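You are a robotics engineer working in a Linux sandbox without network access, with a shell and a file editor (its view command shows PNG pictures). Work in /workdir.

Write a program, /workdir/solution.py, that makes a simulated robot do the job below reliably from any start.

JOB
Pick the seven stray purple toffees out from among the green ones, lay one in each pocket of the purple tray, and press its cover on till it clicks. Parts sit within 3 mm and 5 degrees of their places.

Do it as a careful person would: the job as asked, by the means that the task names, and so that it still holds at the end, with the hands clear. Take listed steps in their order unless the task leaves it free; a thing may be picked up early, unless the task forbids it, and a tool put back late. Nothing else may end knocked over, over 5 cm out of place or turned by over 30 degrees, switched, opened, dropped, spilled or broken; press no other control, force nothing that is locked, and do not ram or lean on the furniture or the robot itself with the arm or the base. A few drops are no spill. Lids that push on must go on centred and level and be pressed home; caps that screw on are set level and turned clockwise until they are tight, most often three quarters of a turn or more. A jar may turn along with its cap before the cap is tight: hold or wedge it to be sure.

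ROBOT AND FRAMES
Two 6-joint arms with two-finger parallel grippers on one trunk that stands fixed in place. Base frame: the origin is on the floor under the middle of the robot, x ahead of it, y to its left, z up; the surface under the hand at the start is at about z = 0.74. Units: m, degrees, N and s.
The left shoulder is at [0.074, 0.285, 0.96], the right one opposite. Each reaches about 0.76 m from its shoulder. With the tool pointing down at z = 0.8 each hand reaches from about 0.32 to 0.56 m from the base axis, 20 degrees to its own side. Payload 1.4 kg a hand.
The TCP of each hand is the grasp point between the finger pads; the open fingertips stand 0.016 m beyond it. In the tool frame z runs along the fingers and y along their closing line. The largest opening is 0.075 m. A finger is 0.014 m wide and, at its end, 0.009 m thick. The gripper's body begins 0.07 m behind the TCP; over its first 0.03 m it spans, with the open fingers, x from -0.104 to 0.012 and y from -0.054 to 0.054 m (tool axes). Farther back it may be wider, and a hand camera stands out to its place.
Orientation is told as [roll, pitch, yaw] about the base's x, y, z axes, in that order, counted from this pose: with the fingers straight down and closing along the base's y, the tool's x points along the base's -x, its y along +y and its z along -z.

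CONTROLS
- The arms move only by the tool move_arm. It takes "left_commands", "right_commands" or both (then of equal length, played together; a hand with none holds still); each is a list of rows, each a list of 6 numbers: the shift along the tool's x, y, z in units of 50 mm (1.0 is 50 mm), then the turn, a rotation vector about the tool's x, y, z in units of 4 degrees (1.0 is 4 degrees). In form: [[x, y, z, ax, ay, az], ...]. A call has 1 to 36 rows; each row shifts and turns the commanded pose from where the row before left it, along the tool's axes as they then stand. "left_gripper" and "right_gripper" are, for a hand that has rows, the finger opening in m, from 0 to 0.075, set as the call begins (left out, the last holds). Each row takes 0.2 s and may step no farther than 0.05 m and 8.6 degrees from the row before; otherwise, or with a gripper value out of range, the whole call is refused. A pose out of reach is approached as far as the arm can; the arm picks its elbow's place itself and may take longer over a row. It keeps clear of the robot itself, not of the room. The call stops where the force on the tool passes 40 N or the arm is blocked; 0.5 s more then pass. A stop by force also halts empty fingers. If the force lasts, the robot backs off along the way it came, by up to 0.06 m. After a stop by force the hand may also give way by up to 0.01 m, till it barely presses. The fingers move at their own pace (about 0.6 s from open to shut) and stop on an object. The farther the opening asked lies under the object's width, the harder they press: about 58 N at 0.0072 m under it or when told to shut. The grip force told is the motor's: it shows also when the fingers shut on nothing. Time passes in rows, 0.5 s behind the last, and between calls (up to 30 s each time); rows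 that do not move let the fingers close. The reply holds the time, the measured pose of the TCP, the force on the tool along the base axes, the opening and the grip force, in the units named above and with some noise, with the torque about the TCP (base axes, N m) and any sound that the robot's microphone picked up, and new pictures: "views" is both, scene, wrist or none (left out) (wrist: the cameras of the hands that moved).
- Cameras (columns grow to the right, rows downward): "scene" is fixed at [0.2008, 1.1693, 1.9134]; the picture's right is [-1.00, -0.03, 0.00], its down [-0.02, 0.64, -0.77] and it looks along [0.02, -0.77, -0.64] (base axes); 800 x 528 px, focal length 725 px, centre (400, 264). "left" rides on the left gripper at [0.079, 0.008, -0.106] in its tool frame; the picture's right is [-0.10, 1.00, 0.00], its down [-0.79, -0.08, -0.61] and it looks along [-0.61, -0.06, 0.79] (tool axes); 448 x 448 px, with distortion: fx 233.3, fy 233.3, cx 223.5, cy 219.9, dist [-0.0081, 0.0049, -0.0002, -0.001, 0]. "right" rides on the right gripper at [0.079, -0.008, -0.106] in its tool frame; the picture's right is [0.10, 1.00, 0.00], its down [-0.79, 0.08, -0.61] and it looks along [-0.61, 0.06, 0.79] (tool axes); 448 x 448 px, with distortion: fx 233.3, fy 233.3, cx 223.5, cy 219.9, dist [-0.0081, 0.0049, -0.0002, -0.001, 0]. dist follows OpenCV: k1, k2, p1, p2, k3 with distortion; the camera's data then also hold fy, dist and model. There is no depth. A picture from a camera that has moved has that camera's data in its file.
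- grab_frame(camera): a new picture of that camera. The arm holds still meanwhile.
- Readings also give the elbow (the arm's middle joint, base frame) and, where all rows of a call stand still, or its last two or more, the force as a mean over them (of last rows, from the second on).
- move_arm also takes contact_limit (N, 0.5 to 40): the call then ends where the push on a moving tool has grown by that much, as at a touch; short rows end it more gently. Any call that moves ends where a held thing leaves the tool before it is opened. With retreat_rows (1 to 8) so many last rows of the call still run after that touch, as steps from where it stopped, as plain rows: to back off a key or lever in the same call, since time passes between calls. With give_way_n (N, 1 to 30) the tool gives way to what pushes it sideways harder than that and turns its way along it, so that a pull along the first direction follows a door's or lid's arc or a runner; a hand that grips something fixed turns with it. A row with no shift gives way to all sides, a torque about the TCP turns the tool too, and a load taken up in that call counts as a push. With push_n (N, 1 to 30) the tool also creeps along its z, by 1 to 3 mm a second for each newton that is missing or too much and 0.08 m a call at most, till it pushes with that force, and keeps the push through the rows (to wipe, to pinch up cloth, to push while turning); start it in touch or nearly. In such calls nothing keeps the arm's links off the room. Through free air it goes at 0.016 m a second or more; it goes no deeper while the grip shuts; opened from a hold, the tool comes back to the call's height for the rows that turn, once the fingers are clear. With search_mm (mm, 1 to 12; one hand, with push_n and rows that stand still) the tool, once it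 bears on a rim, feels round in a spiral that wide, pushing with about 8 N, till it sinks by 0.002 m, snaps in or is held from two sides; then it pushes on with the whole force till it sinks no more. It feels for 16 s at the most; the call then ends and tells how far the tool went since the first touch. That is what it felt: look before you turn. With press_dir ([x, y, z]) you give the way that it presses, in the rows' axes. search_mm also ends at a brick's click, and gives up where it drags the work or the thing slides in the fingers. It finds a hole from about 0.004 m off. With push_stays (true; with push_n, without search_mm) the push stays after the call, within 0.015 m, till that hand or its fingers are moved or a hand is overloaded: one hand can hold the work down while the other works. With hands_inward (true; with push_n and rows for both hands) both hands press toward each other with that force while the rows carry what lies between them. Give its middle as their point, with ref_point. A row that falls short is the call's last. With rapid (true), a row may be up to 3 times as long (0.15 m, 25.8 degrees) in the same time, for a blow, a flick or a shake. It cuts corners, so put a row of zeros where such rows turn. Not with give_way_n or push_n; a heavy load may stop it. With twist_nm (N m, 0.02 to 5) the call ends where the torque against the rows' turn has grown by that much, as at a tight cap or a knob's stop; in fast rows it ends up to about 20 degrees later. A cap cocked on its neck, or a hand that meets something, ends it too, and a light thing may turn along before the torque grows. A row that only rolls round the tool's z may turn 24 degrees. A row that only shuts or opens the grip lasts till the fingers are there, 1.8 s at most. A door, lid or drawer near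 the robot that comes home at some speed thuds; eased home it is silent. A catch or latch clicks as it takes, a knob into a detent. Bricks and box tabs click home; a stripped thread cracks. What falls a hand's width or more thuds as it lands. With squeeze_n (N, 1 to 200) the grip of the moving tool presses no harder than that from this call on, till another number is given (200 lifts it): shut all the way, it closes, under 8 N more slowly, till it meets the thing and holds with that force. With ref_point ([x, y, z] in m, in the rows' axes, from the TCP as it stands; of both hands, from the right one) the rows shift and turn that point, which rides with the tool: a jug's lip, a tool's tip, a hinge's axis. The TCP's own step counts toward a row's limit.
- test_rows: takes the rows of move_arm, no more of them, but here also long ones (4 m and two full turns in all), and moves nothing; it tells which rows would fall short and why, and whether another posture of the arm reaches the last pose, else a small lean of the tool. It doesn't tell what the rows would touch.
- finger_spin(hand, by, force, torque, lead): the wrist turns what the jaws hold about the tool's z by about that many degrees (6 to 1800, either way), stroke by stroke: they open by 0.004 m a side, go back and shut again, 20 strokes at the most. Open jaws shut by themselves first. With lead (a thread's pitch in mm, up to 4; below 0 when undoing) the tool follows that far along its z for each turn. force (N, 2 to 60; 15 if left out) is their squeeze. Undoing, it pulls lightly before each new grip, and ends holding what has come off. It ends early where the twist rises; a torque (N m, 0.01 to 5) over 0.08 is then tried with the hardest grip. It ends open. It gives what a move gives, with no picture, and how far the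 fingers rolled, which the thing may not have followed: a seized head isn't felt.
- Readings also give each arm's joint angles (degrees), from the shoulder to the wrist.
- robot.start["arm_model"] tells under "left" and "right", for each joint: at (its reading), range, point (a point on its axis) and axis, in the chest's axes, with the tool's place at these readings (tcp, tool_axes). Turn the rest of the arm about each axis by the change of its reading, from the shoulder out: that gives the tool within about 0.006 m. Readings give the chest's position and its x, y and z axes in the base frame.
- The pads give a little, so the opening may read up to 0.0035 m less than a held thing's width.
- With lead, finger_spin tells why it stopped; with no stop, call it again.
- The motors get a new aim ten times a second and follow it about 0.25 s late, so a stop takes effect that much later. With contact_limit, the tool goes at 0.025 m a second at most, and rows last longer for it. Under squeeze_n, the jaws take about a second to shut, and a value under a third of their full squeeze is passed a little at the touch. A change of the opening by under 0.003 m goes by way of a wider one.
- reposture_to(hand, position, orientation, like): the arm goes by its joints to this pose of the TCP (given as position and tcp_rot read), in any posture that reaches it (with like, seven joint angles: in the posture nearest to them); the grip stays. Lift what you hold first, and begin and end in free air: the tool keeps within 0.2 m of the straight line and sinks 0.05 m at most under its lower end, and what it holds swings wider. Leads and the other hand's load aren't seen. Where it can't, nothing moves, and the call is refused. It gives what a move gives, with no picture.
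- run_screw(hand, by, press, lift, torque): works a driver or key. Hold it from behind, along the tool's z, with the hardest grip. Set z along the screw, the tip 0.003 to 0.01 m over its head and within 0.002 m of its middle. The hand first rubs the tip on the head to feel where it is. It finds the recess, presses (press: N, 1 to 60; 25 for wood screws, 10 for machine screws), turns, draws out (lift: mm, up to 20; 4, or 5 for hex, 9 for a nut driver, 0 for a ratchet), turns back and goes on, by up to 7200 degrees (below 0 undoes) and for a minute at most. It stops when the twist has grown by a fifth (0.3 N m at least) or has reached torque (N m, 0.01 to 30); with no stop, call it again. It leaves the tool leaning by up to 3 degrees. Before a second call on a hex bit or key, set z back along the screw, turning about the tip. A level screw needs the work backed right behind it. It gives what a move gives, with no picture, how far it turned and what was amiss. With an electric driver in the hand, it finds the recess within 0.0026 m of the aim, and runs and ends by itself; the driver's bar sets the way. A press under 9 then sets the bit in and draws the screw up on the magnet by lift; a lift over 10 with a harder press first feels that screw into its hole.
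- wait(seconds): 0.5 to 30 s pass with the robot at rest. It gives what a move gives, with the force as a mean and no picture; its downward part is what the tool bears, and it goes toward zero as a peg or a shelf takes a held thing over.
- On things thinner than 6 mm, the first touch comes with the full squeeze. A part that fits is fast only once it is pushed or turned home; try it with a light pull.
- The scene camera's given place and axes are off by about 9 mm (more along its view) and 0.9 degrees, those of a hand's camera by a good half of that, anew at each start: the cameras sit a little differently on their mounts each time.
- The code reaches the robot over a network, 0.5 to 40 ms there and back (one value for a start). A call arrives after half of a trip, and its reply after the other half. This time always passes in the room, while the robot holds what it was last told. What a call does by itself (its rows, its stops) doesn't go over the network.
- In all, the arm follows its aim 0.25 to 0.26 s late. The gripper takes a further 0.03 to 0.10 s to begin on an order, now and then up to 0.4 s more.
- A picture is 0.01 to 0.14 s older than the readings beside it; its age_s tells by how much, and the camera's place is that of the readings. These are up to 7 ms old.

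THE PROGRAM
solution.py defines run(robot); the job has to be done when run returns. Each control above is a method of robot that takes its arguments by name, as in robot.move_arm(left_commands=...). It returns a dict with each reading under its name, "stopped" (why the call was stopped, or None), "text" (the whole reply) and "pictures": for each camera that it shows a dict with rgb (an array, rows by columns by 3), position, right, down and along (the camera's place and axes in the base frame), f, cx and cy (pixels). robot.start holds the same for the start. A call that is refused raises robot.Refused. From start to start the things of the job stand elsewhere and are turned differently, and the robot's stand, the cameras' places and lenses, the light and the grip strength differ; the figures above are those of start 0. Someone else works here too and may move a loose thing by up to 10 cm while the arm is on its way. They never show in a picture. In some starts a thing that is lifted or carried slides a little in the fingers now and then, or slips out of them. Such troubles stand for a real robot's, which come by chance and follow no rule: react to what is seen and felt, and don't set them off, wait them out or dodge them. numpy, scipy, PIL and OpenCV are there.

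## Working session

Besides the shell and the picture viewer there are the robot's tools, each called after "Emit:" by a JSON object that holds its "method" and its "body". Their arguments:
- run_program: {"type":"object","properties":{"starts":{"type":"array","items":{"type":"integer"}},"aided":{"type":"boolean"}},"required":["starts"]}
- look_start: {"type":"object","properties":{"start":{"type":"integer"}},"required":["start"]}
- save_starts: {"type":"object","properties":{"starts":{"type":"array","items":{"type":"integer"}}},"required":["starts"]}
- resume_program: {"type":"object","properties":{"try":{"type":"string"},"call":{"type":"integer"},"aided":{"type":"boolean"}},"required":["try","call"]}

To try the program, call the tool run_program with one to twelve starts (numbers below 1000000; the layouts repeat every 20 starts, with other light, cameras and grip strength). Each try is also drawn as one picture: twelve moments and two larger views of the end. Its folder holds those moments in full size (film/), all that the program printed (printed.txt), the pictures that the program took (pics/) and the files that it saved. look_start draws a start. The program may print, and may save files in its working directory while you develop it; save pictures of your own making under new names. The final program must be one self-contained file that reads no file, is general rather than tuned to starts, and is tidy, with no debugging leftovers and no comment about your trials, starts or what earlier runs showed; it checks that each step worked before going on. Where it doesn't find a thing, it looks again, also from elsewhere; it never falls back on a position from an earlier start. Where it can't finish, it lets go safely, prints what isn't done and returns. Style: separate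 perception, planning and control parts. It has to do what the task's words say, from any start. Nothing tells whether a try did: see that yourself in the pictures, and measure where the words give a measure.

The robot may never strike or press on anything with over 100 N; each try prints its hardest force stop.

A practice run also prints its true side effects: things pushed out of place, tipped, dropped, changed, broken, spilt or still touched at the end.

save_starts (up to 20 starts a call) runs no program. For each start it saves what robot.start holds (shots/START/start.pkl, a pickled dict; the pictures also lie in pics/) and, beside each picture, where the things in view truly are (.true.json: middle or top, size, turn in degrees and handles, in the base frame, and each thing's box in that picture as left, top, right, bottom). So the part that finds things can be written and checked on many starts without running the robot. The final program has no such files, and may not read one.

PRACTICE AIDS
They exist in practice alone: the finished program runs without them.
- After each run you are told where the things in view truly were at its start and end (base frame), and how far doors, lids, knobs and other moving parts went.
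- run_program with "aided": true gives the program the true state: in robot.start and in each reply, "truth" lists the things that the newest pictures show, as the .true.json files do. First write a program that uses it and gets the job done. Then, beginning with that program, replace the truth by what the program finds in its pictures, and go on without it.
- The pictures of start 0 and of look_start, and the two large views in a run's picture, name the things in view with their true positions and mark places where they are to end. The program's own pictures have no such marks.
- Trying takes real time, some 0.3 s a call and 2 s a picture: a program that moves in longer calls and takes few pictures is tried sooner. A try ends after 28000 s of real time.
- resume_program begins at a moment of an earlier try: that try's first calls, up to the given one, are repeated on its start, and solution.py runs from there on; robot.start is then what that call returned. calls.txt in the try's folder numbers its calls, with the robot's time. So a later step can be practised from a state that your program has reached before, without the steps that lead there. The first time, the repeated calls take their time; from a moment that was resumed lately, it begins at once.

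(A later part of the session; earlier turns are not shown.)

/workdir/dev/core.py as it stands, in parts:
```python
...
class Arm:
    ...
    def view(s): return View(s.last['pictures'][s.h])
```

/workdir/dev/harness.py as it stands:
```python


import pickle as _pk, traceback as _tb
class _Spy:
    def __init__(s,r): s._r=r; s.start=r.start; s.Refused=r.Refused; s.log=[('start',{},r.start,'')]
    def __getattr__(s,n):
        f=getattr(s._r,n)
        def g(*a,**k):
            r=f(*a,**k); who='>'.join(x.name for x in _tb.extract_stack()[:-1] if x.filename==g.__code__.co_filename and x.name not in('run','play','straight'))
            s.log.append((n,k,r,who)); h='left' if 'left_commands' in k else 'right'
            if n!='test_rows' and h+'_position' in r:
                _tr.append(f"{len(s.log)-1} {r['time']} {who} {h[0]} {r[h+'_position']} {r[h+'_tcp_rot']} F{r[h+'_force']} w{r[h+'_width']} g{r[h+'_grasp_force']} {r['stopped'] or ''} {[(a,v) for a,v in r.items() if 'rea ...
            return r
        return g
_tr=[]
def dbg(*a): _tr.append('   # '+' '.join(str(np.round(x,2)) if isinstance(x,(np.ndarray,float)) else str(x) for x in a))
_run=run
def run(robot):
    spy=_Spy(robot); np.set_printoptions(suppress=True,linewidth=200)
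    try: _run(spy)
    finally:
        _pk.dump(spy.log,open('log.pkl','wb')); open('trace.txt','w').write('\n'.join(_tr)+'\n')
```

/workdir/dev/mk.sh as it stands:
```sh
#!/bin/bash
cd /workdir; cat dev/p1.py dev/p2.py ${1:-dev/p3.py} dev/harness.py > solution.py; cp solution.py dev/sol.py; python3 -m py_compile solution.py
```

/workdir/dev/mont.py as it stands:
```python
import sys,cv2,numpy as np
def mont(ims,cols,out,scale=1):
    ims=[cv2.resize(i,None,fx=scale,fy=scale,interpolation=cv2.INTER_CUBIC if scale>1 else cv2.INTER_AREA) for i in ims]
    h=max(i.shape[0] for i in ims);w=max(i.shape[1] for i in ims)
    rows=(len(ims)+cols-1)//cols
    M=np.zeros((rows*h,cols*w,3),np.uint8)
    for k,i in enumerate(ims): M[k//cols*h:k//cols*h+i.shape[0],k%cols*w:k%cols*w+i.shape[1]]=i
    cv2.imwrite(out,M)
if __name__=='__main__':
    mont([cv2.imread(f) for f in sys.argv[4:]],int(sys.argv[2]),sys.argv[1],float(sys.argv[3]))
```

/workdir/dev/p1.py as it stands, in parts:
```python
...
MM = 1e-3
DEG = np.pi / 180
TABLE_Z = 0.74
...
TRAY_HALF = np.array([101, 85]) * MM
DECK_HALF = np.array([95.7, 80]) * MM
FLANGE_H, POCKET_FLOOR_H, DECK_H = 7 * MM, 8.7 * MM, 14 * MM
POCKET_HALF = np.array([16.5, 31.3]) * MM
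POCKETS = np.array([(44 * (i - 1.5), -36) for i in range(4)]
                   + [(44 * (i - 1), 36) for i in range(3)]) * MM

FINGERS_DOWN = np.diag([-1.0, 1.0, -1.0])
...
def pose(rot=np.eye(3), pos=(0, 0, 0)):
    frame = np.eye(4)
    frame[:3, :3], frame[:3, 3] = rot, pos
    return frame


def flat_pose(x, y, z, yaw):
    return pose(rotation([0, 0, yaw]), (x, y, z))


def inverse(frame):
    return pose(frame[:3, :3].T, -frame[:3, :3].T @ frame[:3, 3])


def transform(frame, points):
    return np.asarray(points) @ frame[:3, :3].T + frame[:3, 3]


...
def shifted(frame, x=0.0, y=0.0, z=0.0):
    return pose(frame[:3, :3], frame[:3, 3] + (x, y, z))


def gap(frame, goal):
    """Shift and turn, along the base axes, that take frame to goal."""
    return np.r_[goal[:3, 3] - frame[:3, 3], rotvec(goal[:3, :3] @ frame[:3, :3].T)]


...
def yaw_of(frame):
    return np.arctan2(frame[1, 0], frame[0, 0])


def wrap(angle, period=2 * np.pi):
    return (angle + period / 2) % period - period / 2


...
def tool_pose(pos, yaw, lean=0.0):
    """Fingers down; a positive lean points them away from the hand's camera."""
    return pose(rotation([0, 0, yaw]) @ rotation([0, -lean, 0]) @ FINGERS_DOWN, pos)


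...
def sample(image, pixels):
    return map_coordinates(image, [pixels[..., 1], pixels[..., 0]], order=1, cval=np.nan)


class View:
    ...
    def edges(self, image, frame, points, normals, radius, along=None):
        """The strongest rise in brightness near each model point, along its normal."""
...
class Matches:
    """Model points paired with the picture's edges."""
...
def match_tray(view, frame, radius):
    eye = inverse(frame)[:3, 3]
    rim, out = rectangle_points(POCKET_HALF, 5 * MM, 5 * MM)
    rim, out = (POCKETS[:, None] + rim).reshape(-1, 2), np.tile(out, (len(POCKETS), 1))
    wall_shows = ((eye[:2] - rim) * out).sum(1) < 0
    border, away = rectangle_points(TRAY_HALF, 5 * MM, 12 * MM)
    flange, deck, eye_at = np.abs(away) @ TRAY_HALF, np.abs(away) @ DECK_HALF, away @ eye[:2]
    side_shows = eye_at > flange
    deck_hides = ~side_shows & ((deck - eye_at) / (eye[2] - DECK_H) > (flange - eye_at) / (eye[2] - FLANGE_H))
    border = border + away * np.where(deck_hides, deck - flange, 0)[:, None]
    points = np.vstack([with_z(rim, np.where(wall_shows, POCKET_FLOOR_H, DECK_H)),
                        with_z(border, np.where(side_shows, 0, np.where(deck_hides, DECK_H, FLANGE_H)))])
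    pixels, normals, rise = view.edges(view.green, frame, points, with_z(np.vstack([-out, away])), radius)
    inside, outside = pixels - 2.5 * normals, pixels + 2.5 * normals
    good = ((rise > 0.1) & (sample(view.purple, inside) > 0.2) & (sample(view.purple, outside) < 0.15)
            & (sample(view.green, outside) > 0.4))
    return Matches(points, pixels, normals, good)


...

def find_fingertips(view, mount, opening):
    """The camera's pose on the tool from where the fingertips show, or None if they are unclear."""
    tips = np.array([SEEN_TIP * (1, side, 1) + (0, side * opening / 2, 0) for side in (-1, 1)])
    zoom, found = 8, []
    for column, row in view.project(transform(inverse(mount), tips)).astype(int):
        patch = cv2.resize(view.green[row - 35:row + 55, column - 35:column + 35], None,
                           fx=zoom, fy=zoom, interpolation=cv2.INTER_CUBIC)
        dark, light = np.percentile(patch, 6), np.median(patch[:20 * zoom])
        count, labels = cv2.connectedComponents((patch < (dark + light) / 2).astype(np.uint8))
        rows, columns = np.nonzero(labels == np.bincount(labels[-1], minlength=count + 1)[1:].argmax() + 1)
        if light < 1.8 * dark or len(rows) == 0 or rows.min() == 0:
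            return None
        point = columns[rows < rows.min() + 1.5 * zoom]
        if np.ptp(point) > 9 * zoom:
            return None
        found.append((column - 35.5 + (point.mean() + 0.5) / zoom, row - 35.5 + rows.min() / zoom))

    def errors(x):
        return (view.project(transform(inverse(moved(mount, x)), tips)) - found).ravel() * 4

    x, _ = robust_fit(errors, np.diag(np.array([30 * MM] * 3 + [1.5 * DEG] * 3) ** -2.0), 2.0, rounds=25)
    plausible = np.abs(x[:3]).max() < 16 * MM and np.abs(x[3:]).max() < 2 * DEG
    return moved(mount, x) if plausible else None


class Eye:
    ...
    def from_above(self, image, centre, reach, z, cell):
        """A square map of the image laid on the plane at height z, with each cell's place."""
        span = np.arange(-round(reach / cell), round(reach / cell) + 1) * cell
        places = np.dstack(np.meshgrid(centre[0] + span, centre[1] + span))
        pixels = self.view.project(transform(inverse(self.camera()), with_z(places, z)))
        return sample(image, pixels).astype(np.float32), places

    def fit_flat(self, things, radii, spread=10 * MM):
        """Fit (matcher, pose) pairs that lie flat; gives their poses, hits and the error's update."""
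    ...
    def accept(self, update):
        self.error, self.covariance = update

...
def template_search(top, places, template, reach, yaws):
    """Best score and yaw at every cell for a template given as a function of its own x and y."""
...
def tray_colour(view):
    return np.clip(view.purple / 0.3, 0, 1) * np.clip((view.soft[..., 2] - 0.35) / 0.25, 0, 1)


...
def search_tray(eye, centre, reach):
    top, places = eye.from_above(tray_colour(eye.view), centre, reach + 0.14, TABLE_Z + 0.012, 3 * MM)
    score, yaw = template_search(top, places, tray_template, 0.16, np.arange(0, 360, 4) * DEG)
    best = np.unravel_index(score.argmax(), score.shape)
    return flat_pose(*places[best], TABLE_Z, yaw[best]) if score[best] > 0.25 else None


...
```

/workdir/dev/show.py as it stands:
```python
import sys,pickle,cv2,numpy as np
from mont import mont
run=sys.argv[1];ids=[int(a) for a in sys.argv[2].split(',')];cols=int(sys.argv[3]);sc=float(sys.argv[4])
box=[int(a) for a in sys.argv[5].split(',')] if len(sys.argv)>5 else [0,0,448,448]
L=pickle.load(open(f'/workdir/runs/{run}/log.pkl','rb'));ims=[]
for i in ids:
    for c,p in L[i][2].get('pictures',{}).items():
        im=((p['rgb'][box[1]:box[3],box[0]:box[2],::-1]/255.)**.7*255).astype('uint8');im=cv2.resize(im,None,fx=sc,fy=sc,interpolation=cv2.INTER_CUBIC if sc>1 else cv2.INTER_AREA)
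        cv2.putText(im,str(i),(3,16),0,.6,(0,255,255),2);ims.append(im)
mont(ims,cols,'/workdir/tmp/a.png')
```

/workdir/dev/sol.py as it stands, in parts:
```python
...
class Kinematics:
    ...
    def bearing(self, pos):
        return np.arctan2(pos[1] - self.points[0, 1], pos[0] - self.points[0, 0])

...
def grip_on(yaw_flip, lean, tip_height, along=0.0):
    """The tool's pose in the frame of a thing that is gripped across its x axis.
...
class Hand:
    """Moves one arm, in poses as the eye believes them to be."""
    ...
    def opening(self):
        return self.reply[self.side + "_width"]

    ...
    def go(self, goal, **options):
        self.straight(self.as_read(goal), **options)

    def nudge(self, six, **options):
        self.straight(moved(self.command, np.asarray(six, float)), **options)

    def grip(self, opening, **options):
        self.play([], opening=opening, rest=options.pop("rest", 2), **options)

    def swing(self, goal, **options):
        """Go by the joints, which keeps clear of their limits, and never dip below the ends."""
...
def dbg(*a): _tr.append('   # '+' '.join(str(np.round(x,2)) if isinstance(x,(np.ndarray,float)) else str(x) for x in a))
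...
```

View /workdir/tmp/a.png

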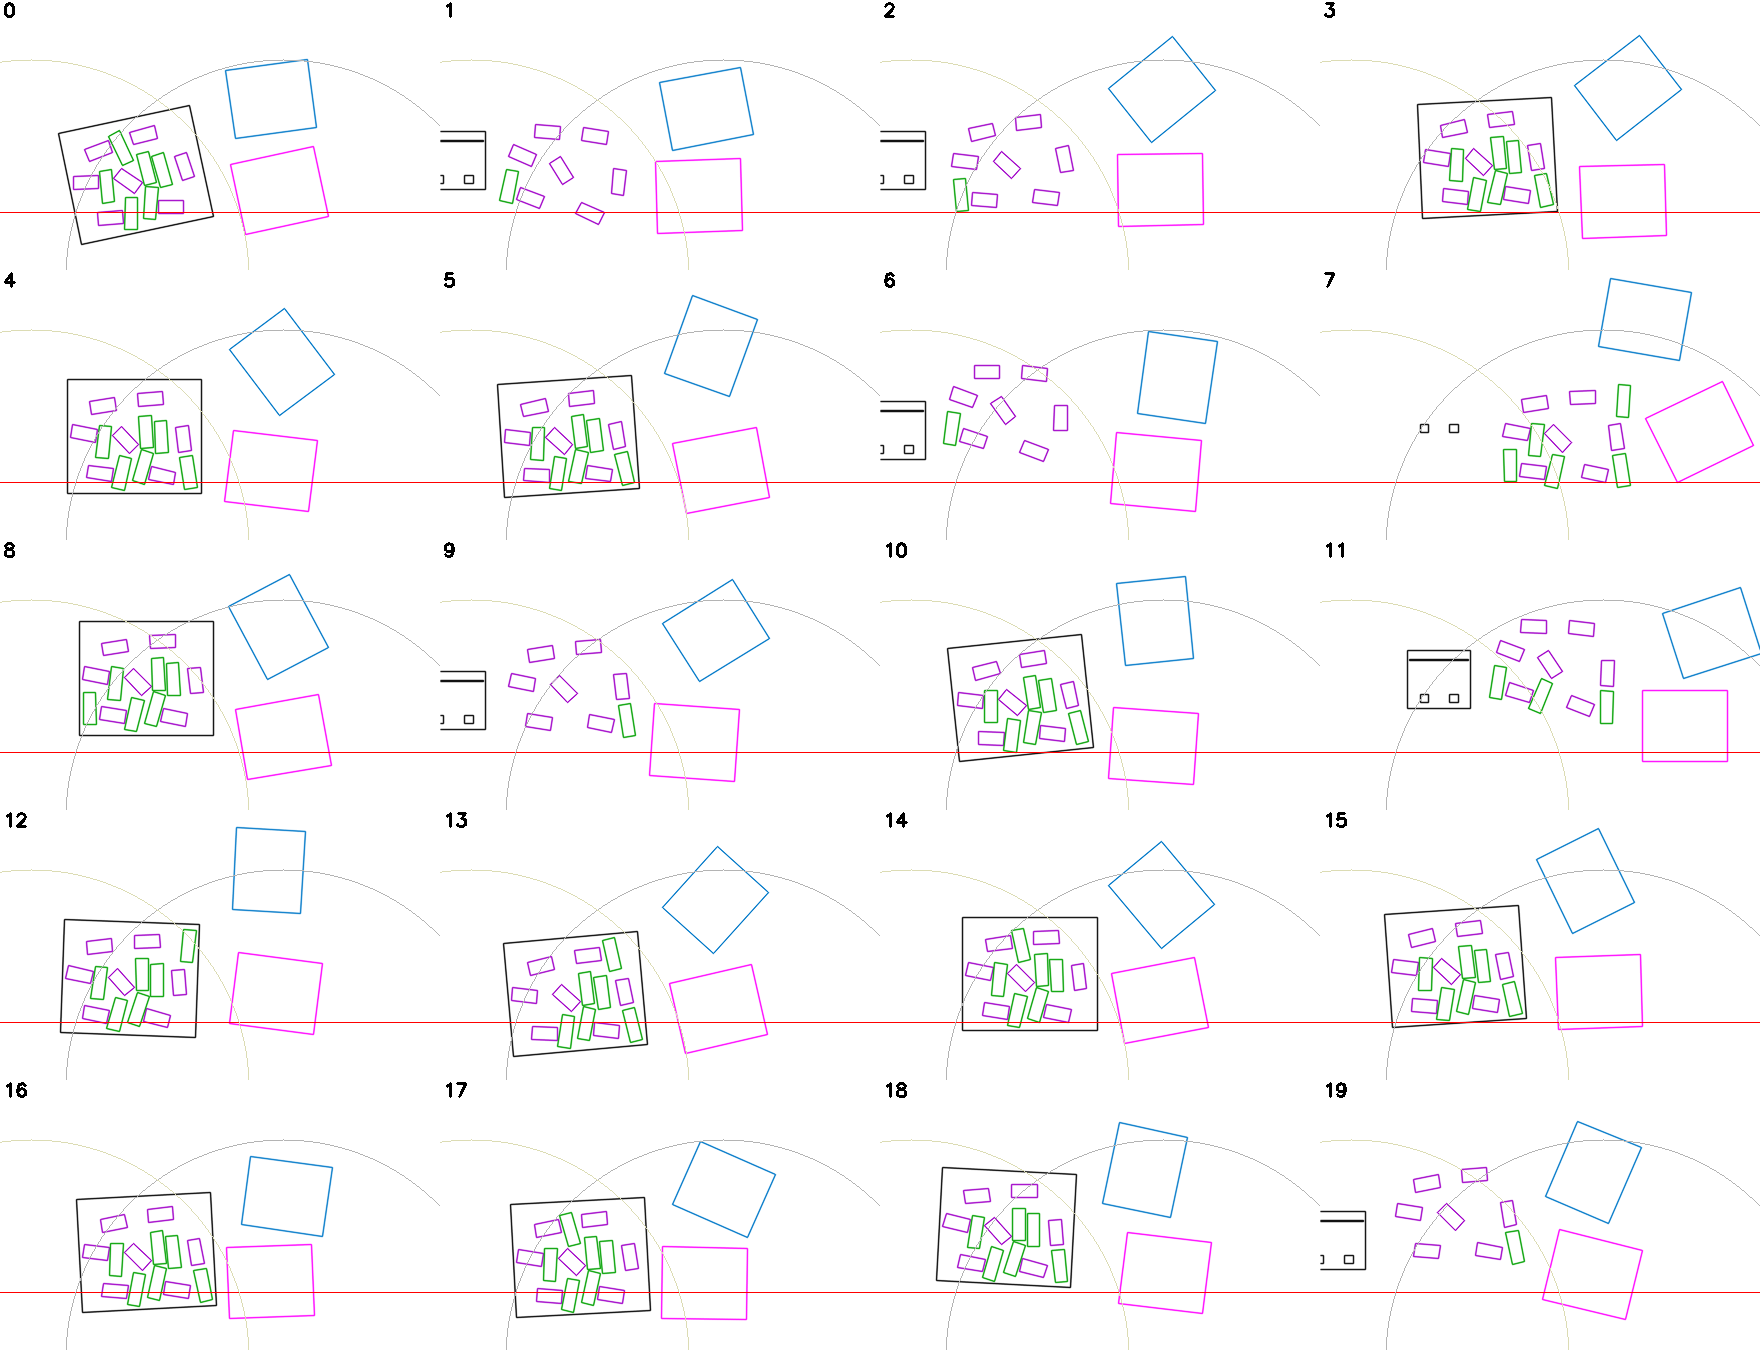

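```bash
cd /workdir; cut -c1-170 runs/006_start0/trace.txt | head -75; cd dev; python3 show.py 006_start0 2,3,4,5,8,10,11,12,13,15,20,22 4 1
```

```text
1 3.2 swing l [0.2803, 0.4013, 0.9793] [0.5, 0.4, 0.2] F[1.0, 0.1, -0.7] w0.0752 g0.0  
2 5.0 swing r [0.448, -0.1996, 0.9303] [0.2, -19.7, 0.3] F[-3.6, -1.6, -0.8] w0.0752 g0.1  
   # mount [  78.17   -5.28 -105.98]
3 6.8 swing r [0.2816, -0.2906, 0.9191] [-0.4, 19.8, -0.1] F[-1.9, 0.7, -0.2] w0.0752 g0.0  
   # tray [ 264.32 -292.44  740.  ] -76.57 0.88 [-3.07 -2.73 -3.11]
4 10.2 swing r [0.3106, -0.0295, 0.904] [3.0, 7.5, 50.2] F[-2.5, -1.9, -0.5] w0.041 g0.1  
   # toffee [197.75 100.12 752.  ] 6.67 0.97
   # toffee [229.74 -43.89 752.  ] 2.71 0.81
   # toffee [327.69 -70.31 752.  ] 111.26 1.0
   # toffee [279.35 164.46 752.  ] 3.34 0.97
   # toffee [289.11  63.16 752.  ] 148.47 0.83
   # [-3.44 -3.19 -4.31]
5 12.6 swing r [0.2301, -0.0425, 0.8175] [5.2, 10.8, 93.2] F[1.6, 3.2, 0.0] w0.041 g0.0  
   # hover [-1.35  4.33  3.46 -0.11 -0.64  0.21] 0.94 [-3.06 -3.4  -5.98]
6 13.3 go r [0.2292, -0.0369, 0.7911] [4.8, 10.4, 93.5] F[0.2, 1.1, 1.4] w0.041 g0.0  
   # hover [-1.18 -1.85 -1.82 -0.87 -0.38 -0.4 ] 0.92 [-2.8  -3.61 -6.31]
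7 14.1 nudge r [0.2284, -0.0398, 0.7879] [4.5, 11.5, 92.7] F[-2.4, -4.2, -0.3] w0.041 g0.0  
   # hover [-0.76  0.57  1.59  0.02 -0.31  0.35] 0.92 [-2.51 -3.59 -6.51]
8 15.0 nudge r [0.2274, -0.0389, 0.7883] [4.1, 11.7, 93.2] F[-0.7, -1.5, -0.2] w0.041 g0.0  
   # hover [-0.    0.09  1.24  0.12 -0.05 -0.1 ] 0.92 [-2.32 -3.6  -6.56]
9 15.9 nudge r [0.2281, -0.0379, 0.7742] [4.1, 11.6, 93.2] F[-1.5, -2.0, 1.9] w0.041 g0.1  
   # down [-0.33 -1.21 -2.57  0.01 -0.32 -0.11] 0.89 [-2.09 -3.46 -6.65]
10 16.7 nudge r [0.2268, -0.0402, 0.7708] [3.9, 11.6, 93.1] F[0.4, 1.2, 0.2] w0.041 g0.1  
   # down [ 0.63  0.97  1.06 -0.   -0.34 -0.14] 0.89 [-1.9  -3.34 -6.88]
11 19.4 grip r [0.2272, -0.0402, 0.7699] [3.6, 11.6, 92.7] F[0.0, 1.1, -0.5] w0.0305 g15.9  
   # held [-0.19  0.24 10.7 ] [-0.97 -0.88  1.35 -0.27 -0.71  0.32] 0.86
12 20.7 nudge r [0.2272, -0.0411, 0.8358] [3.7, 11.9, 92.8] F[0.4, -0.8, -2.5] w0.0305 g16.3  
   # held [-0.1  0.2 10.6] [-0.93 -0.95  1.46 -0.45 -0.72  0.21] 0.89
13 23.9 swing r [0.2903, -0.2412, 0.8428] [2.6, 13.4, 14.2] F[4.4, 0.6, -1.0] w0.0305 g15.8  
   # held [-0.21  0.25 10.69] [-0.98 -0.86  1.35 -0.7  -0.92  0.28] 0.86
   # place [ 1.23 -0.53 -3.1   1.56 -1.42 -0.08] 0.76 [-2.47 -2.36 -2.42]
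14 25.0 go r [0.2917, -0.241, 0.7866] [3.6, 11.5, 14.1] F[0.9, 0.6, 1.5] w0.0305 g16.1  
   # held [ 1.54 -0.24  7.51] [-0.47 -2.03  4.79 -2.89 -2.23  0.59] 0.97
   # place [-0.1  -0.62 -5.78  2.06 -1.64 -0.26] 0.56 [-2.61 -2.32 -1.85]
15 25.8 nudge r [0.2916, -0.2418, 0.7734] [5.3, 9.6, 14.4] F[0.1, 0.2, -0.3] w0.0305 g16.7  
   # held [ 3.53 -0.75  3.26] [ 0.07 -3.25  9.31 -7.18 -3.04  1.51] 0.81
   # place [ 1.2   0.63 -3.94  1.84 -4.33 -1.26] 0.5 [-2.6  -2.14 -1.64]
16 26.7 nudge r [0.292, -0.2417, 0.7722] [5.7, 6.5, 13.6] F[1.1, 2.1, 6.6] w0.0305 g15.8  
   # held [ 4.1  -0.88  2.17] [ 0.21 -3.62 10.49 -8.09 -3.49  1.75] 0.81
   # place [ 1.94  1.12 -4.88  1.42 -2.45 -0.75] 0.5 [-2.61 -1.85 -0.54]
17 27.5 nudge r [0.2917, -0.2416, 0.7721] [6.2, 4.6, 13.0] F[-0.1, 0.3, 7.0] w0.0305 g15.8  
   # held [ 3.9  -1.01  2.28] [ 0.35 -3.44 10.34 -8.53 -2.82  1.78] 0.72
   # place [ 1.95  1.38 -4.85 -0.2  -1.44 -0.2 ] 0.49 [-2.45 -1.71 -0.32]
18 28.3 nudge r [0.2916, -0.2415, 0.7718] [6.1, 3.9, 12.9] F[1.4, -0.4, 10.3] w0.0305 g16.4  
   # held [ 4.16 -1.08  1.93] [ 0.42 -3.64 10.73 -8.99 -2.48  1.75] 0.75
   # place [ 2.28  1.58 -5.04 -0.57 -1.32 -0.1 ] 0.5 [-2.37 -1.67 -0.15]
19 29.6 nudge r [0.2915, -0.2411, 0.7716] [5.5, 3.8, 12.9] F[-0.3, 0.2, 14.0] w0.0305 g17.1  
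   # held [ 3.16 -0.5   4.4 ] [-0.19 -3.09  8.13 -5.89 -3.79  1.15] 0.72
   # place [ 1.78  0.55 -2.54  0.49  2.18  0.73] 0.5 [-2.33 -1.65 -0.17]
20 30.5 nudge r [0.292, -0.2415, 0.7718] [5.7, 5.4, 12.9] F[-3.4, 0.6, 14.0] w0.0305 g17.4  
   # held [ 4.   -0.98  2.29] [ 0.31 -3.54 10.34 -8.17 -3.19  1.84] 0.72
   # place [ 1.82  1.2  -4.57  0.78 -1.62 -0.11] 0.5 [-2.51 -1.75 -0.31]
21 31.3 nudge r [0.292, -0.2409, 0.7716] [5.7, 5.0, 13.0] F[0.0, 0.8, 19.3] w0.0305 g17.1  
   # held [ 4.07 -1.01  1.99] [ 0.35 -3.56 10.65 -8.8  -3.14  1.79] 0.75
   # place [ 1.97  1.27 -4.74  0.83 -1.86 -0.07] 0.5 [-2.55 -1.73 -0.2 ]
22 32.1 nudge r [0.2918, -0.2415, 0.7713] [5.8, 3.7, 12.9] F[-2.5, 0.1, 24.1] w0.0305 g17.0  
   # held [ 2.95 -0.45  4.64] [-0.23 -2.91  7.86 -6.03 -3.97  1.07] 0.72
   # place [ 1.6   0.47 -2.21  0.59  2.17  0.8 ] 0.5 [-2.55 -1.67  0.05]
23 33.0 nudge r [0.2923, -0.2415, 0.7717] [6.4, 5.3, 13.0] F[-2.4, 0.9, 24.4] w0.0304 g17.1  
24 33.7 nudge r [0.2923, -0.2415, 0.7716] [6.3, 5.4, 13.0] F[-2.5, -0.6, 26.5] w0.0305 g17.6  
   # held [1.27 0.06 8.21] [-0.77 -1.89  4.05 -1.56 -5.01  0.02] 0.92
   # place [ 0.56 -0.52 -6.96  0.44  4.98  2.  ] 0.51 [-2.55 -1.7  -0.04]
25 34.6 nudge r [0.2918, -0.2415, 0.7711] [6.4, 5.5, 13.0] F[-3.0, 0.1, 30.5] w0.0305 g17.2  
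   # held [0.74 0.17 8.87] [-0.89 -1.47  3.3  -1.24 -5.34 -0.06] 0.89
   # place [ 0.22 -0.82 -6.21  0.68  5.32  2.11] 0.51 [-2.63 -1.76  0.41]
26 35.4 nudge r [0.2906, -0.2415, 0.7692] [6.4, 6.1, 13.0] F[-2.8, 0.0, 33.0] w0.0304 g17.0  
   # held [0.69 0.17 8.98] [-0.88 -1.45  3.19 -1.17 -5.34 -0.08] 0.86
   # place [ 0.06 -0.91 -5.96  0.83  5.05  2.14] 0.5 [-2.73 -1.99  2.16]
27 36.6 grip r [0.2906, -0.2389, 0.7705] [7.2, 6.1, 13.0] F[-2.0, 1.0, 32.4] w0.0369 g0.0  
   # held [ 0.34 -2.54 12.61] [ 1.8  -1.72 -0.46 -5.28 -5.8   1.27] 0.69
   # place [-0.34 -1.95 -2.7   1.38  0.99  0.68] 0.51 [-2.63 -1.95  1.64]
28 37.8 nudge r [0.3, -0.2373, 0.7834] [7.3, 3.0, 13.3] F[2.0, 0.3, 0.4] w0.0376 g0.1  
29 39.2 swing r [0.2642, -0.2919, 0.8481] [3.1, 26.7, 1.8] F[-4.1, -0.5, 0.5] w0.0376 g0.0  
30 41.8 swing r [0.3103, -0.0284, 0.8989] [2.8, 6.6, 50.1] F[-3.1, -4.4, -1.0] w0.0414 g0.0  
   # toffee [327.17 -71.03 752.  ] 111.2 1.0
```

View /workdir/tmp/a.png

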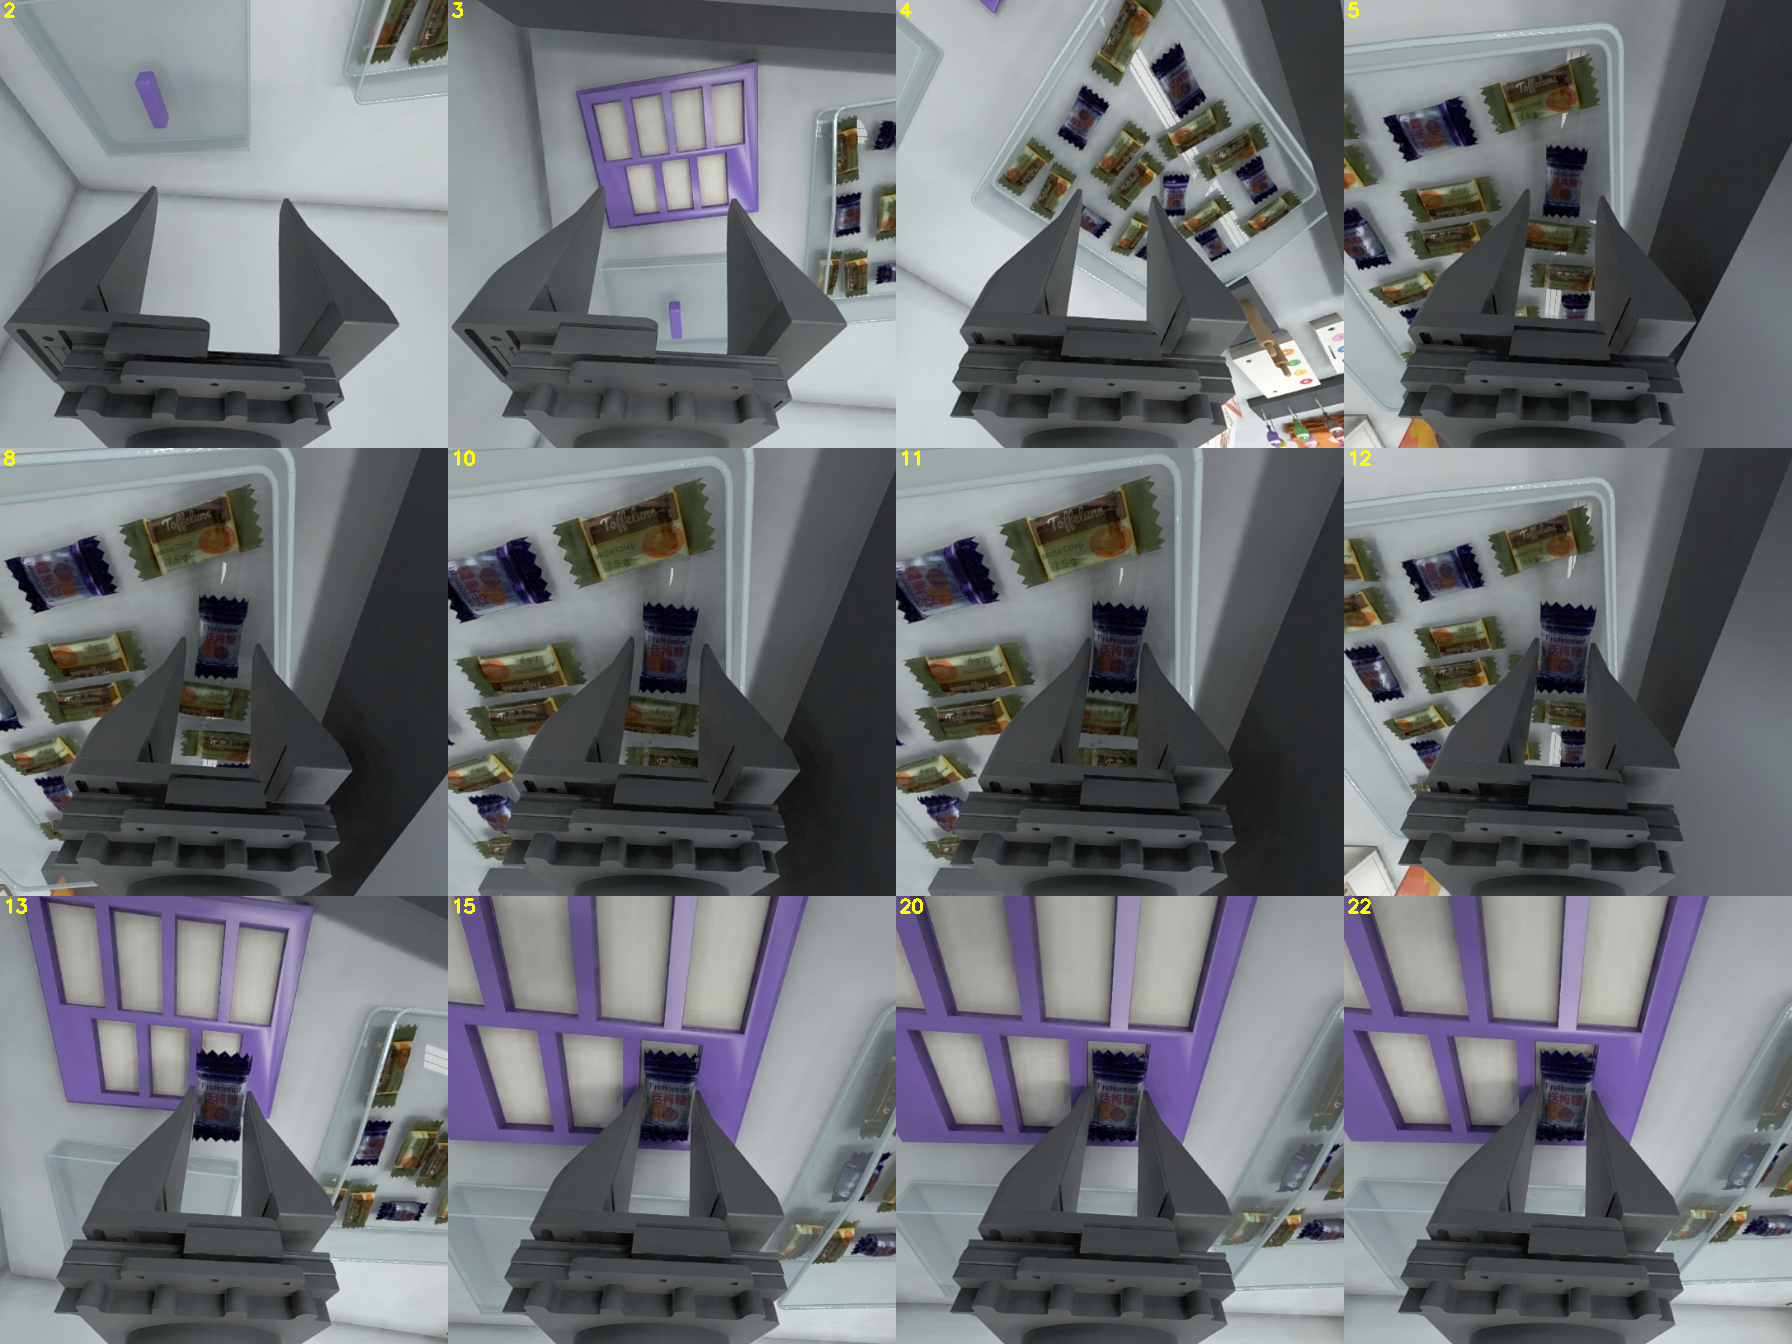

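```bash
cd /workdir; python3 - <<'E'
s=open('dev/p1.py').read()
s=s.replace('''DECK_HALF = np.array([95.7, 80]) * MM
FLANGE_H, POCKET_FLOOR_H, DECK_H = 7 * MM, 8.7 * MM, 14 * MM
POCKET_HALF = np.array([16.5, 31.3]) * MM
POCKETS = np.array([(44 * (i - 1.5), -36) for i in range(4)]
                   + [(44 * (i - 1), 36) for i in range(3)]) * MM
''','''DECK_HALF = np.array([94.2, 78.3]) * MM
FLANGE_H, POCKET_FLOOR_H, DECK_H = 4.7 * MM, 6.2 * MM, 14 * MM
POCKET_HALF = np.array([17.7, 32.3]) * MM
LINER_INSET = 1.15 * MM
POCKETS = np.array([(44.2 * (i - 1.5), -36.1) for i in range(4)]
                   + [(44.2 * (i - 1), 36.1) for i in range(3)]) * MM
COVER_HALF, COVER_H = np.array([98, 82]) * MM, 30 * MM
HANDLE_HALF = np.array([6, 25, 10]) * MM
''')
s=s.replace('''    wall_shows = ((eye[:2] - rim) * out).sum(1) < 0
''','''    slope = ((eye[:2] - rim) * out).sum(1) / (eye[2] - DECK_H)
    liner_shows = slope * (DECK_H - POCKET_FLOOR_H) < LINER_INSET
    rim = rim - out * (LINER_INSET * liner_shows)[:, None]
''').replace("np.where(wall_shows, POCKET_FLOOR_H, DECK_H)","np.where(liner_shows, POCKET_FLOOR_H, DECK_H)")
s=s.replace('''def find_fingertips(''','''def box_silhouette(half, eye, step):
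    """Points on those edges of a box that bound it as seen from eye, with normals and directions."""
    points, normals, directions = [], [], []
    for axis, along in enumerate(np.eye(3)):
        spots = np.arange(step / 2 - half[axis], half[axis] - step / 4, step)[:, None]
        for first in (np.roll(along, 1), -np.roll(along, 1)):
            for second in (np.roll(along, 2), -np.roll(along, 2)):
                if ((eye - first * half) @ first > 0) != ((eye - second * half) @ second > 0):
                    points.append((first + second) * half + spots * along)
                    normals.append(first + second + 0 * spots)
                    directions.append(along + 0 * spots)
    return np.vstack(points), np.vstack(normals), np.vstack(directions)


def match_handle(view, frame, radius):
    centre = np.array([0, 0, COVER_H + HANDLE_HALF[2]])
    points, out, along = box_silhouette(HANDLE_HALF, inverse(frame)[:3, 3] - centre, 2 * MM)
    pixels, normals, rise = view.edges(view.green, frame, points + centre, out, radius, along)
    good = ((rise > 0.08) & (sample(view.purple, pixels - 2.5 * normals) > 0.2)
            & (sample(view.purple, pixels + 2.5 * normals) < 0.15))
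    return Matches(points + centre, pixels, normals, good)


def find_fingertips(''')
s+='''

def handle_template(x, y):
    x, y = np.abs(x), np.abs(y)
    return np.select([(x < 0.007) & (y < 0.025), (x < 0.018) & (y < 0.042), (x < 0.03) & (y < 0.054)], [1.0, 0.0, -0.2])


def search_cover(eye, centre, reach):
    z = TABLE_Z + COVER_H + HANDLE_HALF[2]
    top, places = eye.from_above(tray_colour(eye.view), centre, reach + 0.06, z, 2 * MM)
    score, yaw = template_search(top, places, handle_template, 0.064, np.arange(0, 180, 6) * DEG)
    best = np.unravel_index(score.argmax(), score.shape)
    return flat_pose(*places[best], TABLE_Z, yaw[best]) if score[best] > 0.5 else None
'''
open('dev/p1.py','w').write(s)
E
cat > dev/e8.py <<'E'

def mm(six): return np.r_[six[:3]/MM,six[3:]/DEG]
def run(robot):
    L,R=Hand(robot,'left'),Hand(robot,'right')
    L.swing(tool_pose((.28,.4,.98),0),look=False)
    R.swing(tool_pose((.45,-.2,.93),0,20*DEG))
    e=R.eye; e.mount=find_fingertips(e.view,inverse(e.reading)@e.view.pose,R.opening()); dbg('mount',e.mount[:3,3]/MM)
    R.swing(tool_pose((.28,-.29,.92),0,-20*DEG))
    tray=search_tray(e,(.28,-.3),.2)
    (tray,),h,u=e.fit_flat([(match_tray,tray)],(10,6,4,3,2.5)); e.accept(u); dbg('tray',tray[:3,3]/MM,yaw_of(tray)/DEG,h[0].mean(),e.error/[DEG,DEG,MM])
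    R.swing(tool_pose((.46,-.3,.92),0,0),opening=.035)
    c=search_cover(e,(.52,-.3),.2); dbg(c[:3,3]/MM,yaw_of(c)/DEG)
    def fit():
        nonlocal c
        e.covariance=np.diag([.01*DEG,.01*DEG,1*MM])**2
        (c,),h,u=e.fit_flat([(match_handle,c)],(8,5,3,2.5)); dbg('cover',c[:3,3]/MM,yaw_of(c)/DEG,h[0].mean(),u[0]/[DEG,DEG,MM])
    fit()
    flip=abs(wrap(yaw_of(c)+np.pi/2-R.arm.bearing(c[:3,3])))>np.pi/2
    g=grip_on(flip,0,COVER_H+4*MM)
    for i,up in enumerate((.07,.03,.03,0,0)):
        G=shifted(c@g,z=up)
        if i==0:R.swing(G)
        elif i==1:R.go(G)
        else:R.nudge(gap(R.pose(),G),step=.015)
        fit();dbg(mm(gap(R.pose(),shifted(c@g,z=up))))
    R.grip(0,squeeze_n=40,rest=6);fit()
    held=inverse(R.pose())@c
    R.nudge([0,0,.06,0,0,0],step=.02)
    def goal(up): return min((shifted(tray,z=FLANGE_H+up)@flat_pose(0,0,0,a)@inverse(held) for a in(0,np.pi)),key=lambda G:G[0,0])
    def see(up):
        nonlocal tray
        (tray,),h,u=e.fit_flat([(match_tray,tray)],(10,6,4,3,2.5) if up>.02 else (4,3,2.5)); e.accept(u)
        d=gap(R.pose(),goal(up));dbg('place',mm(d),h[0].mean(),e.error/[DEG,DEG,MM]);return d
    R.swing(goal(.06));see(.06)
    R.go(goal(.025));d=see(.025)
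    R.nudge(gap(R.pose(),goal(.016)))
    for i in range(5):
        d=see(.016)
        if np.abs(d[:2]).max()<.5*MM and abs(d[2])<1.5*MM:break
        R.nudge(d*.8)
    for i in range(12):
        R.nudge([0,0,-.004,0,0,0]);see(0);dbg(R.reply['text'][:0])
    print(R.reply['text'])
    R.grip(.035,rest=3)
    R.nudge([0,0,.08,0,0,0],step=.02)
    R.swing(tool_pose(transform(tray,[0,0,.16]),0,-20*DEG))
E
dev/mk.sh dev/e8.py
```

```text
(no output)
```

Emit:
{"method": "run_program", "body": {"starts": [0]}}

```text
start 0: the program ran to its end; ended at 39 s after 32 calls; force stops 1, the hardest at 40 N; side effects: none; picture: runs/009_start0/film.png
truly, at the start (base frame, m): tasting tray middle [0.266, -0.291, 0.747], turned -78.0 degrees; purple toffee middle [0.201, 0.111, 0.752], turned -176.0 degrees; purple toffee middle [0.226, -0.034, 0.752], turned 180.0 degrees; purple toffee middle [0.285, 0.169, 0.752], turned 1.0 degrees; purple toffee middle [0.29, 0.069, 0.752], turned 146.0 degrees; purple toffee middle [0.323, -0.065, 0.752], turned -71.0 degrees; purple toffee middle [0.36, 0.139, 0.752], turned 21.0 degrees; purple toffee middle [0.398, 0.032, 0.752], turned -165.0 degrees; tray cover middle [0.484, -0.272, 0.765], turned -82.0 degrees; green toffee middle [0.236, 0.015, 0.752], turned -94.0 degrees; green toffee middle [0.319, 0.025, 0.752], turned 105.0 degrees; green toffee middle [0.315, -0.012, 0.752], turned -75.0 degrees; low sweet bin middle [0.303, 0.051, 0.765], turned -78.0 degrees; green toffee middle [0.212, 0.061, 0.752], turned 89.0 degrees; green toffee middle [0.276, 0.119, 0.752], turned -84.0 degrees; green toffee middle [0.367, 0.086, 0.752], turned -65.0 degrees
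truly, at the end (base frame, m): tasting tray middle [0.266, -0.291, 0.747], turned -78.0 degrees; purple toffee middle [0.201, 0.111, 0.752], turned -176.0 degrees; purple toffee middle [0.226, -0.034, 0.752], turned 180.0 degrees; purple toffee middle [0.285, 0.169, 0.752], turned 1.0 degrees; purple toffee middle [0.29, 0.069, 0.752], turned 146.0 degrees; purple toffee middle [0.323, -0.065, 0.752], turned -71.0 degrees; purple toffee middle [0.36, 0.139, 0.752], turned 21.0 degrees; purple toffee middle [0.398, 0.032, 0.752], turned -165.0 degrees; tray cover middle [0.266, -0.291, 0.771], turned -78.0 degrees; stand post middle [0.293, 0.375, 0.795], turned -90.0 degrees; lollipop sign middle [0.385, 0.34, 0.807], turned -90.0 degrees; stand post middle [0.293, 0.305, 0.795], turned -90.0 degrees; green toffee middle [0.247, -0.094, 0.752], turned 111.0 degrees; parts holder middle [0.338, 0.34, 0.75], turned -90.0 degrees; stand base middle [0.318, 0.565, 0.753], turned -90.0 degrees; stand shelf middle [0.193, 0.565, 0.749], turned -90.0 degrees
time: 35.0
left_position: [0.2801, 0.4012, 0.9791]
left_tcp_rot: [0.6, 0.1, 0.0]
left_force: [0.5, -0.4, -1.0]
left_ft_torque: [0.06, 0.01, -0.03]
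left_width: 0.0752
left_grasp_force: 0.0
left_joint angles: [-20.6, 2.2, 0.0, 102.6, 75.0, 90.6, -20.7]
left_elbow: [0.0897, 0.3105, 1.2243]
right_position: [0.2602, -0.292, 0.795]
right_tcp_rot: [2.3, 4.1, 14.6]
right_force: [-2.8, -0.1, 37.7]
right_ft_torque: [0.09, -0.4, -0.06]
right_width: 0.0151
right_grasp_force: 36.0
right_joint angles: [3.5, 15.2, 0.0, 135.3, 34.0, 88.5, -11.1]
right_elbow: [0.1486, -0.2964, 1.2154]
right joints allow a turn about the tool's z of: [140.0, -110.0]
chest position: [-0.0002, 0.0003, 0.9599]
chest axes: [[1.0, 0.0, 0.0003], [0.0, 1.0, -0.0004], [-0.0003, 0.0004, 1.0]]
```

```bash
cd /workdir; cut -c1-190 runs/009_start0/trace.txt; cd dev; python3 show.py 009_start0 4,5,7,10,11,12,14,18,20,24,29,32 4 1
```

```text
1 3.2 swing l [0.2805, 0.4019, 0.979] [0.7, 0.0, 0.0] F[2.3, 0.5, 1.3] w0.0752 g0.0  
2 5.0 swing r [0.4486, -0.1996, 0.9315] [0.4, -20.1, 0.3] F[-3.7, -2.0, -0.5] w0.0752 g0.1  
   # mount [  78.19   -5.23 -106.07]
3 6.8 swing r [0.2808, -0.2912, 0.9193] [-0.6, 19.8, -0.2] F[-3.3, 1.2, -0.7] w0.0752 g0.0  
   # tray [ 264.83 -293.08  740.  ] -76.54 0.88 [-3.22 -2.93 -5.68]
4 9.7 swing r [0.4595, -0.2996, 0.926] [3.0, 2.6, -0.1] F[-3.8, 0.6, -0.9] w0.035 g0.1  
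   # [ 482. -276.  740.] 102.0
   # cover [ 483.95 -275.86  740.  ] 97.44 0.56 [-3.22 -2.93 -5.3 ]
5 10.9 swing r [0.482, -0.276, 0.8671] [3.3, 3.0, 7.1] F[2.8, -0.3, 1.6] w0.035 g0.0  
   # cover [ 485.41 -275.18  740.  ] 100.86 0.54 [-3.23 -2.93 -4.49]
   # [ 3.41  0.82 -1.42  0.16 -0.27  3.85]
6 12.0 go r [0.4854, -0.2768, 0.8296] [3.5, 2.4, 10.5] F[-7.9, 1.0, 0.3] w0.035 g0.0  
   # cover [ 482.84 -274.59  740.  ] 97.71 0.41 [-3.22 -2.93 -4.89]
   # [-2.56  2.21 -3.92  0.06  0.11 -2.72]
7 12.8 nudge r [0.4833, -0.2739, 0.8241] [3.5, 2.6, 8.1] F[-4.6, -0.8, -0.5] w0.035 g0.0  
   # cover [ 483.8  -274.09  740.  ] 100.84 0.48 [-3.23 -2.93 -4.6 ]
   # [ 0.5  -0.19  1.58 -0.06  0.06  2.82]
8 13.8 nudge r [0.4842, -0.2736, 0.796] [3.4, 2.5, 10.9] F[-4.9, -0.5, 0.7] w0.035 g0.0  
   # cover [ 482.85 -274.48  740.  ] 101.35 0.46 [-3.22 -2.93 -5.74]
   # [-1.35 -0.88 -0.32  0.17  0.03  0.52]
9 14.7 nudge r [0.4831, -0.2731, 0.7946] [3.7, 2.5, 11.4] F[6.4, -0.4, -1.1] w0.035 g0.1  
   # cover [ 484.04 -274.05  740.  ] 101.08 0.46 [-3.23 -2.93 -4.2 ]
   # [ 0.94 -0.95  1.08 -0.1  -0.05 -0.24]
10 17.1 grip r [0.4816, -0.2743, 0.7929] [3.8, 2.8, 11.4] F[-0.7, -1.2, 1.3] w0.0151 g35.9  
   # cover [ 484.05 -275.23  740.  ] 100.99 0.38 [-3.23 -2.93 -3.9 ]
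11 18.4 nudge r [0.4817, -0.2741, 0.8441] [3.9, 3.1, 11.4] F[-0.1, 0.5, -3.0] w0.0151 g35.1  
12 20.6 swing r [0.2616, -0.2919, 0.8554] [4.0, 2.9, 13.8] F[2.2, 0.9, -2.3] w0.0151 g35.0  
   # place [ 1.03  2.12 -1.56 -1.09 -1.09  0.91] 0.57 [-2.07 -2.23 -1.92]
13 21.7 go r [0.263, -0.2897, 0.8195] [2.8, 2.1, 14.6] F[0.2, 0.0, -0.2] w0.0151 g34.9  
   # place [-1.62 -0.35 -0.62 -0.26  0.02  0.14] 0.52 [-1.93 -2.29 -1.96]
14 22.6 nudge r [0.2607, -0.2899, 0.8103] [2.7, 2.1, 14.7] F[0.4, -0.3, 0.0] w0.0151 g35.3  
   # place [ 0.72  0.36 -0.17 -0.15  0.14  0.1 ] 0.48 [-1.94 -2.39 -2.21]
15 23.4 nudge r [0.2606, -0.2899, 0.8085] [2.7, 2.3, 14.7] F[2.3, -1.0, -3.4] w0.015 g35.9  
   # place [ 0.39  0.3   1.83 -0.15  0.03  0.09] 0.46 [-1.9  -2.47 -2.41]
16 24.2 nudge r [0.2602, -0.2895, 0.8089] [2.6, 2.4, 14.8] F[-0.7, -1.7, -3.2] w0.015 g35.6  
   # place [ 0.33 -0.14  1.75  0.01  0.05 -0.04] 0.47 [-1.94 -2.56 -2.72]
17 25.1 nudge r [0.2602, -0.2895, 0.8093] [2.6, 2.5, 14.8] F[-1.2, -0.9, -4.4] w0.015 g35.1  
   # place [ 0.13 -0.2   1.28  0.03  0.02 -0.05] 0.47 [-1.93 -2.63 -2.66]
18 25.9 nudge r [0.2622, -0.2894, 0.8075] [2.5, 2.1, 14.8] F[-0.4, 0.0, -1.1] w0.015 g35.7  
   # place [ -0.88  -0.37 -13.39   0.     0.32  -0.04] 0.48 [-1.91 -2.51 -2.19]
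   # 
19 26.7 nudge r [0.2619, -0.2894, 0.8042] [2.6, 2.3, 14.8] F[0.7, 0.1, -0.3] w0.015 g34.9  
   # place [ -0.33  -0.2  -10.7    0.1    0.09  -0.02] 0.47 [-2.05 -2.5  -1.57]
   # 
20 27.6 nudge r [0.2607, -0.2908, 0.8005] [2.3, 2.6, 14.6] F[-3.1, 1.0, -0.5] w0.015 g34.7  
   # place [ 0.01  1.01 -7.59  0.57 -0.33  0.05] 0.46 [-2.14 -2.29 -0.99]
   # 
21 28.4 nudge r [0.2615, -0.2905, 0.7993] [2.2, 2.5, 14.7] F[-0.2, -1.3, 3.0] w0.015 g35.2  
   # place [-0.23  0.98 -6.55  0.74 -0.3   0.04] 0.46 [-2.23 -2.2  -0.83]
   # 
22 29.2 nudge r [0.2615, -0.2908, 0.7983] [2.2, 2.6, 14.7] F[-0.5, -1.3, 7.9] w0.015 g34.7  
   # place [-0.29  1.07 -5.17  0.65 -0.41  0.08] 0.44 [-2.11 -2.2  -1.21]
   # 
23 30.0 nudge r [0.2615, -0.291, 0.7981] [2.2, 2.6, 14.7] F[-0.6, -0.3, 12.5] w0.015 g35.3  
   # place [-0.16  1.14 -4.8   0.6  -0.34  0.09] 0.45 [-2.06 -2.27 -1.38]
   # 
24 30.9 nudge r [0.2615, -0.2913, 0.7972] [2.1, 2.6, 14.7] F[-1.7, -0.6, 14.8] w0.015 g35.2  [('heard', 'snap')]
   # place [-0.36  1.66 -3.82  0.71 -0.25  0.12] 0.43 [-2.07 -2.33 -1.46]
   # 
25 31.7 nudge r [0.2615, -0.2912, 0.7971] [2.1, 2.7, 14.8] F[-1.5, -1.2, 19.6] w0.015 g34.4  
   # place [-0.37  1.64 -3.79  0.75 -0.26  0.13] 0.43 [-2.08 -2.42 -1.38]
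   # 
26 32.5 nudge r [0.2615, -0.2911, 0.797] [2.2, 2.9, 14.8] F[-0.8, -1.8, 24.0] w0.015 g35.1  
   # place [-0.38  1.68 -3.71  0.75 -0.45  0.13] 0.44 [-2.14 -2.44 -1.36]
   # 
27 33.3 nudge r [0.2614, -0.2912, 0.7968] [2.2, 3.2, 14.8] F[-1.5, -0.8, 29.3] w0.015 g34.9  
   # place [-0.41  1.64 -3.65  0.82 -0.67  0.13] 0.43 [-2.13 -2.51 -1.23]
   # 
28 34.1 nudge r [0.2601, -0.2915, 0.7953] [2.3, 3.6, 14.7] F[-1.4, -0.6, 30.7] w0.015 g34.5  
   # place [-0.56  1.64 -3.62  0.84 -0.83  0.11] 0.44 [-2.16 -2.77  0.24]
   # 
29 35.0 nudge r [0.2602, -0.292, 0.795] [2.3, 4.1, 14.6] F[-2.8, -0.1, 37.7] w0.0151 g36.0  
   # place [-0.56  1.61 -3.55  0.95 -1.15  0.13] 0.44 [-2.15 -2.94  0.47]
   # 
30 35.8 grip r [0.2587, -0.292, 0.7947] [2.7, 5.1, 14.9] F[0.6, 0.8, 0.9] w0.028 g0.1 stopped in row 1 (right hand): the force on the tool passed its limit at 40 N (the readings are from aft
31 37.3 nudge r [0.2597, -0.2921, 0.8682] [2.5, 4.1, 14.5] F[-4.8, 0.8, -1.1] w0.0262 g0.0  
32 38.7 swing r [0.2627, -0.2913, 0.8944] [2.2, 21.4, 0.8] F[1.0, 1.1, -0.5] w0.0262 g0.0  
```

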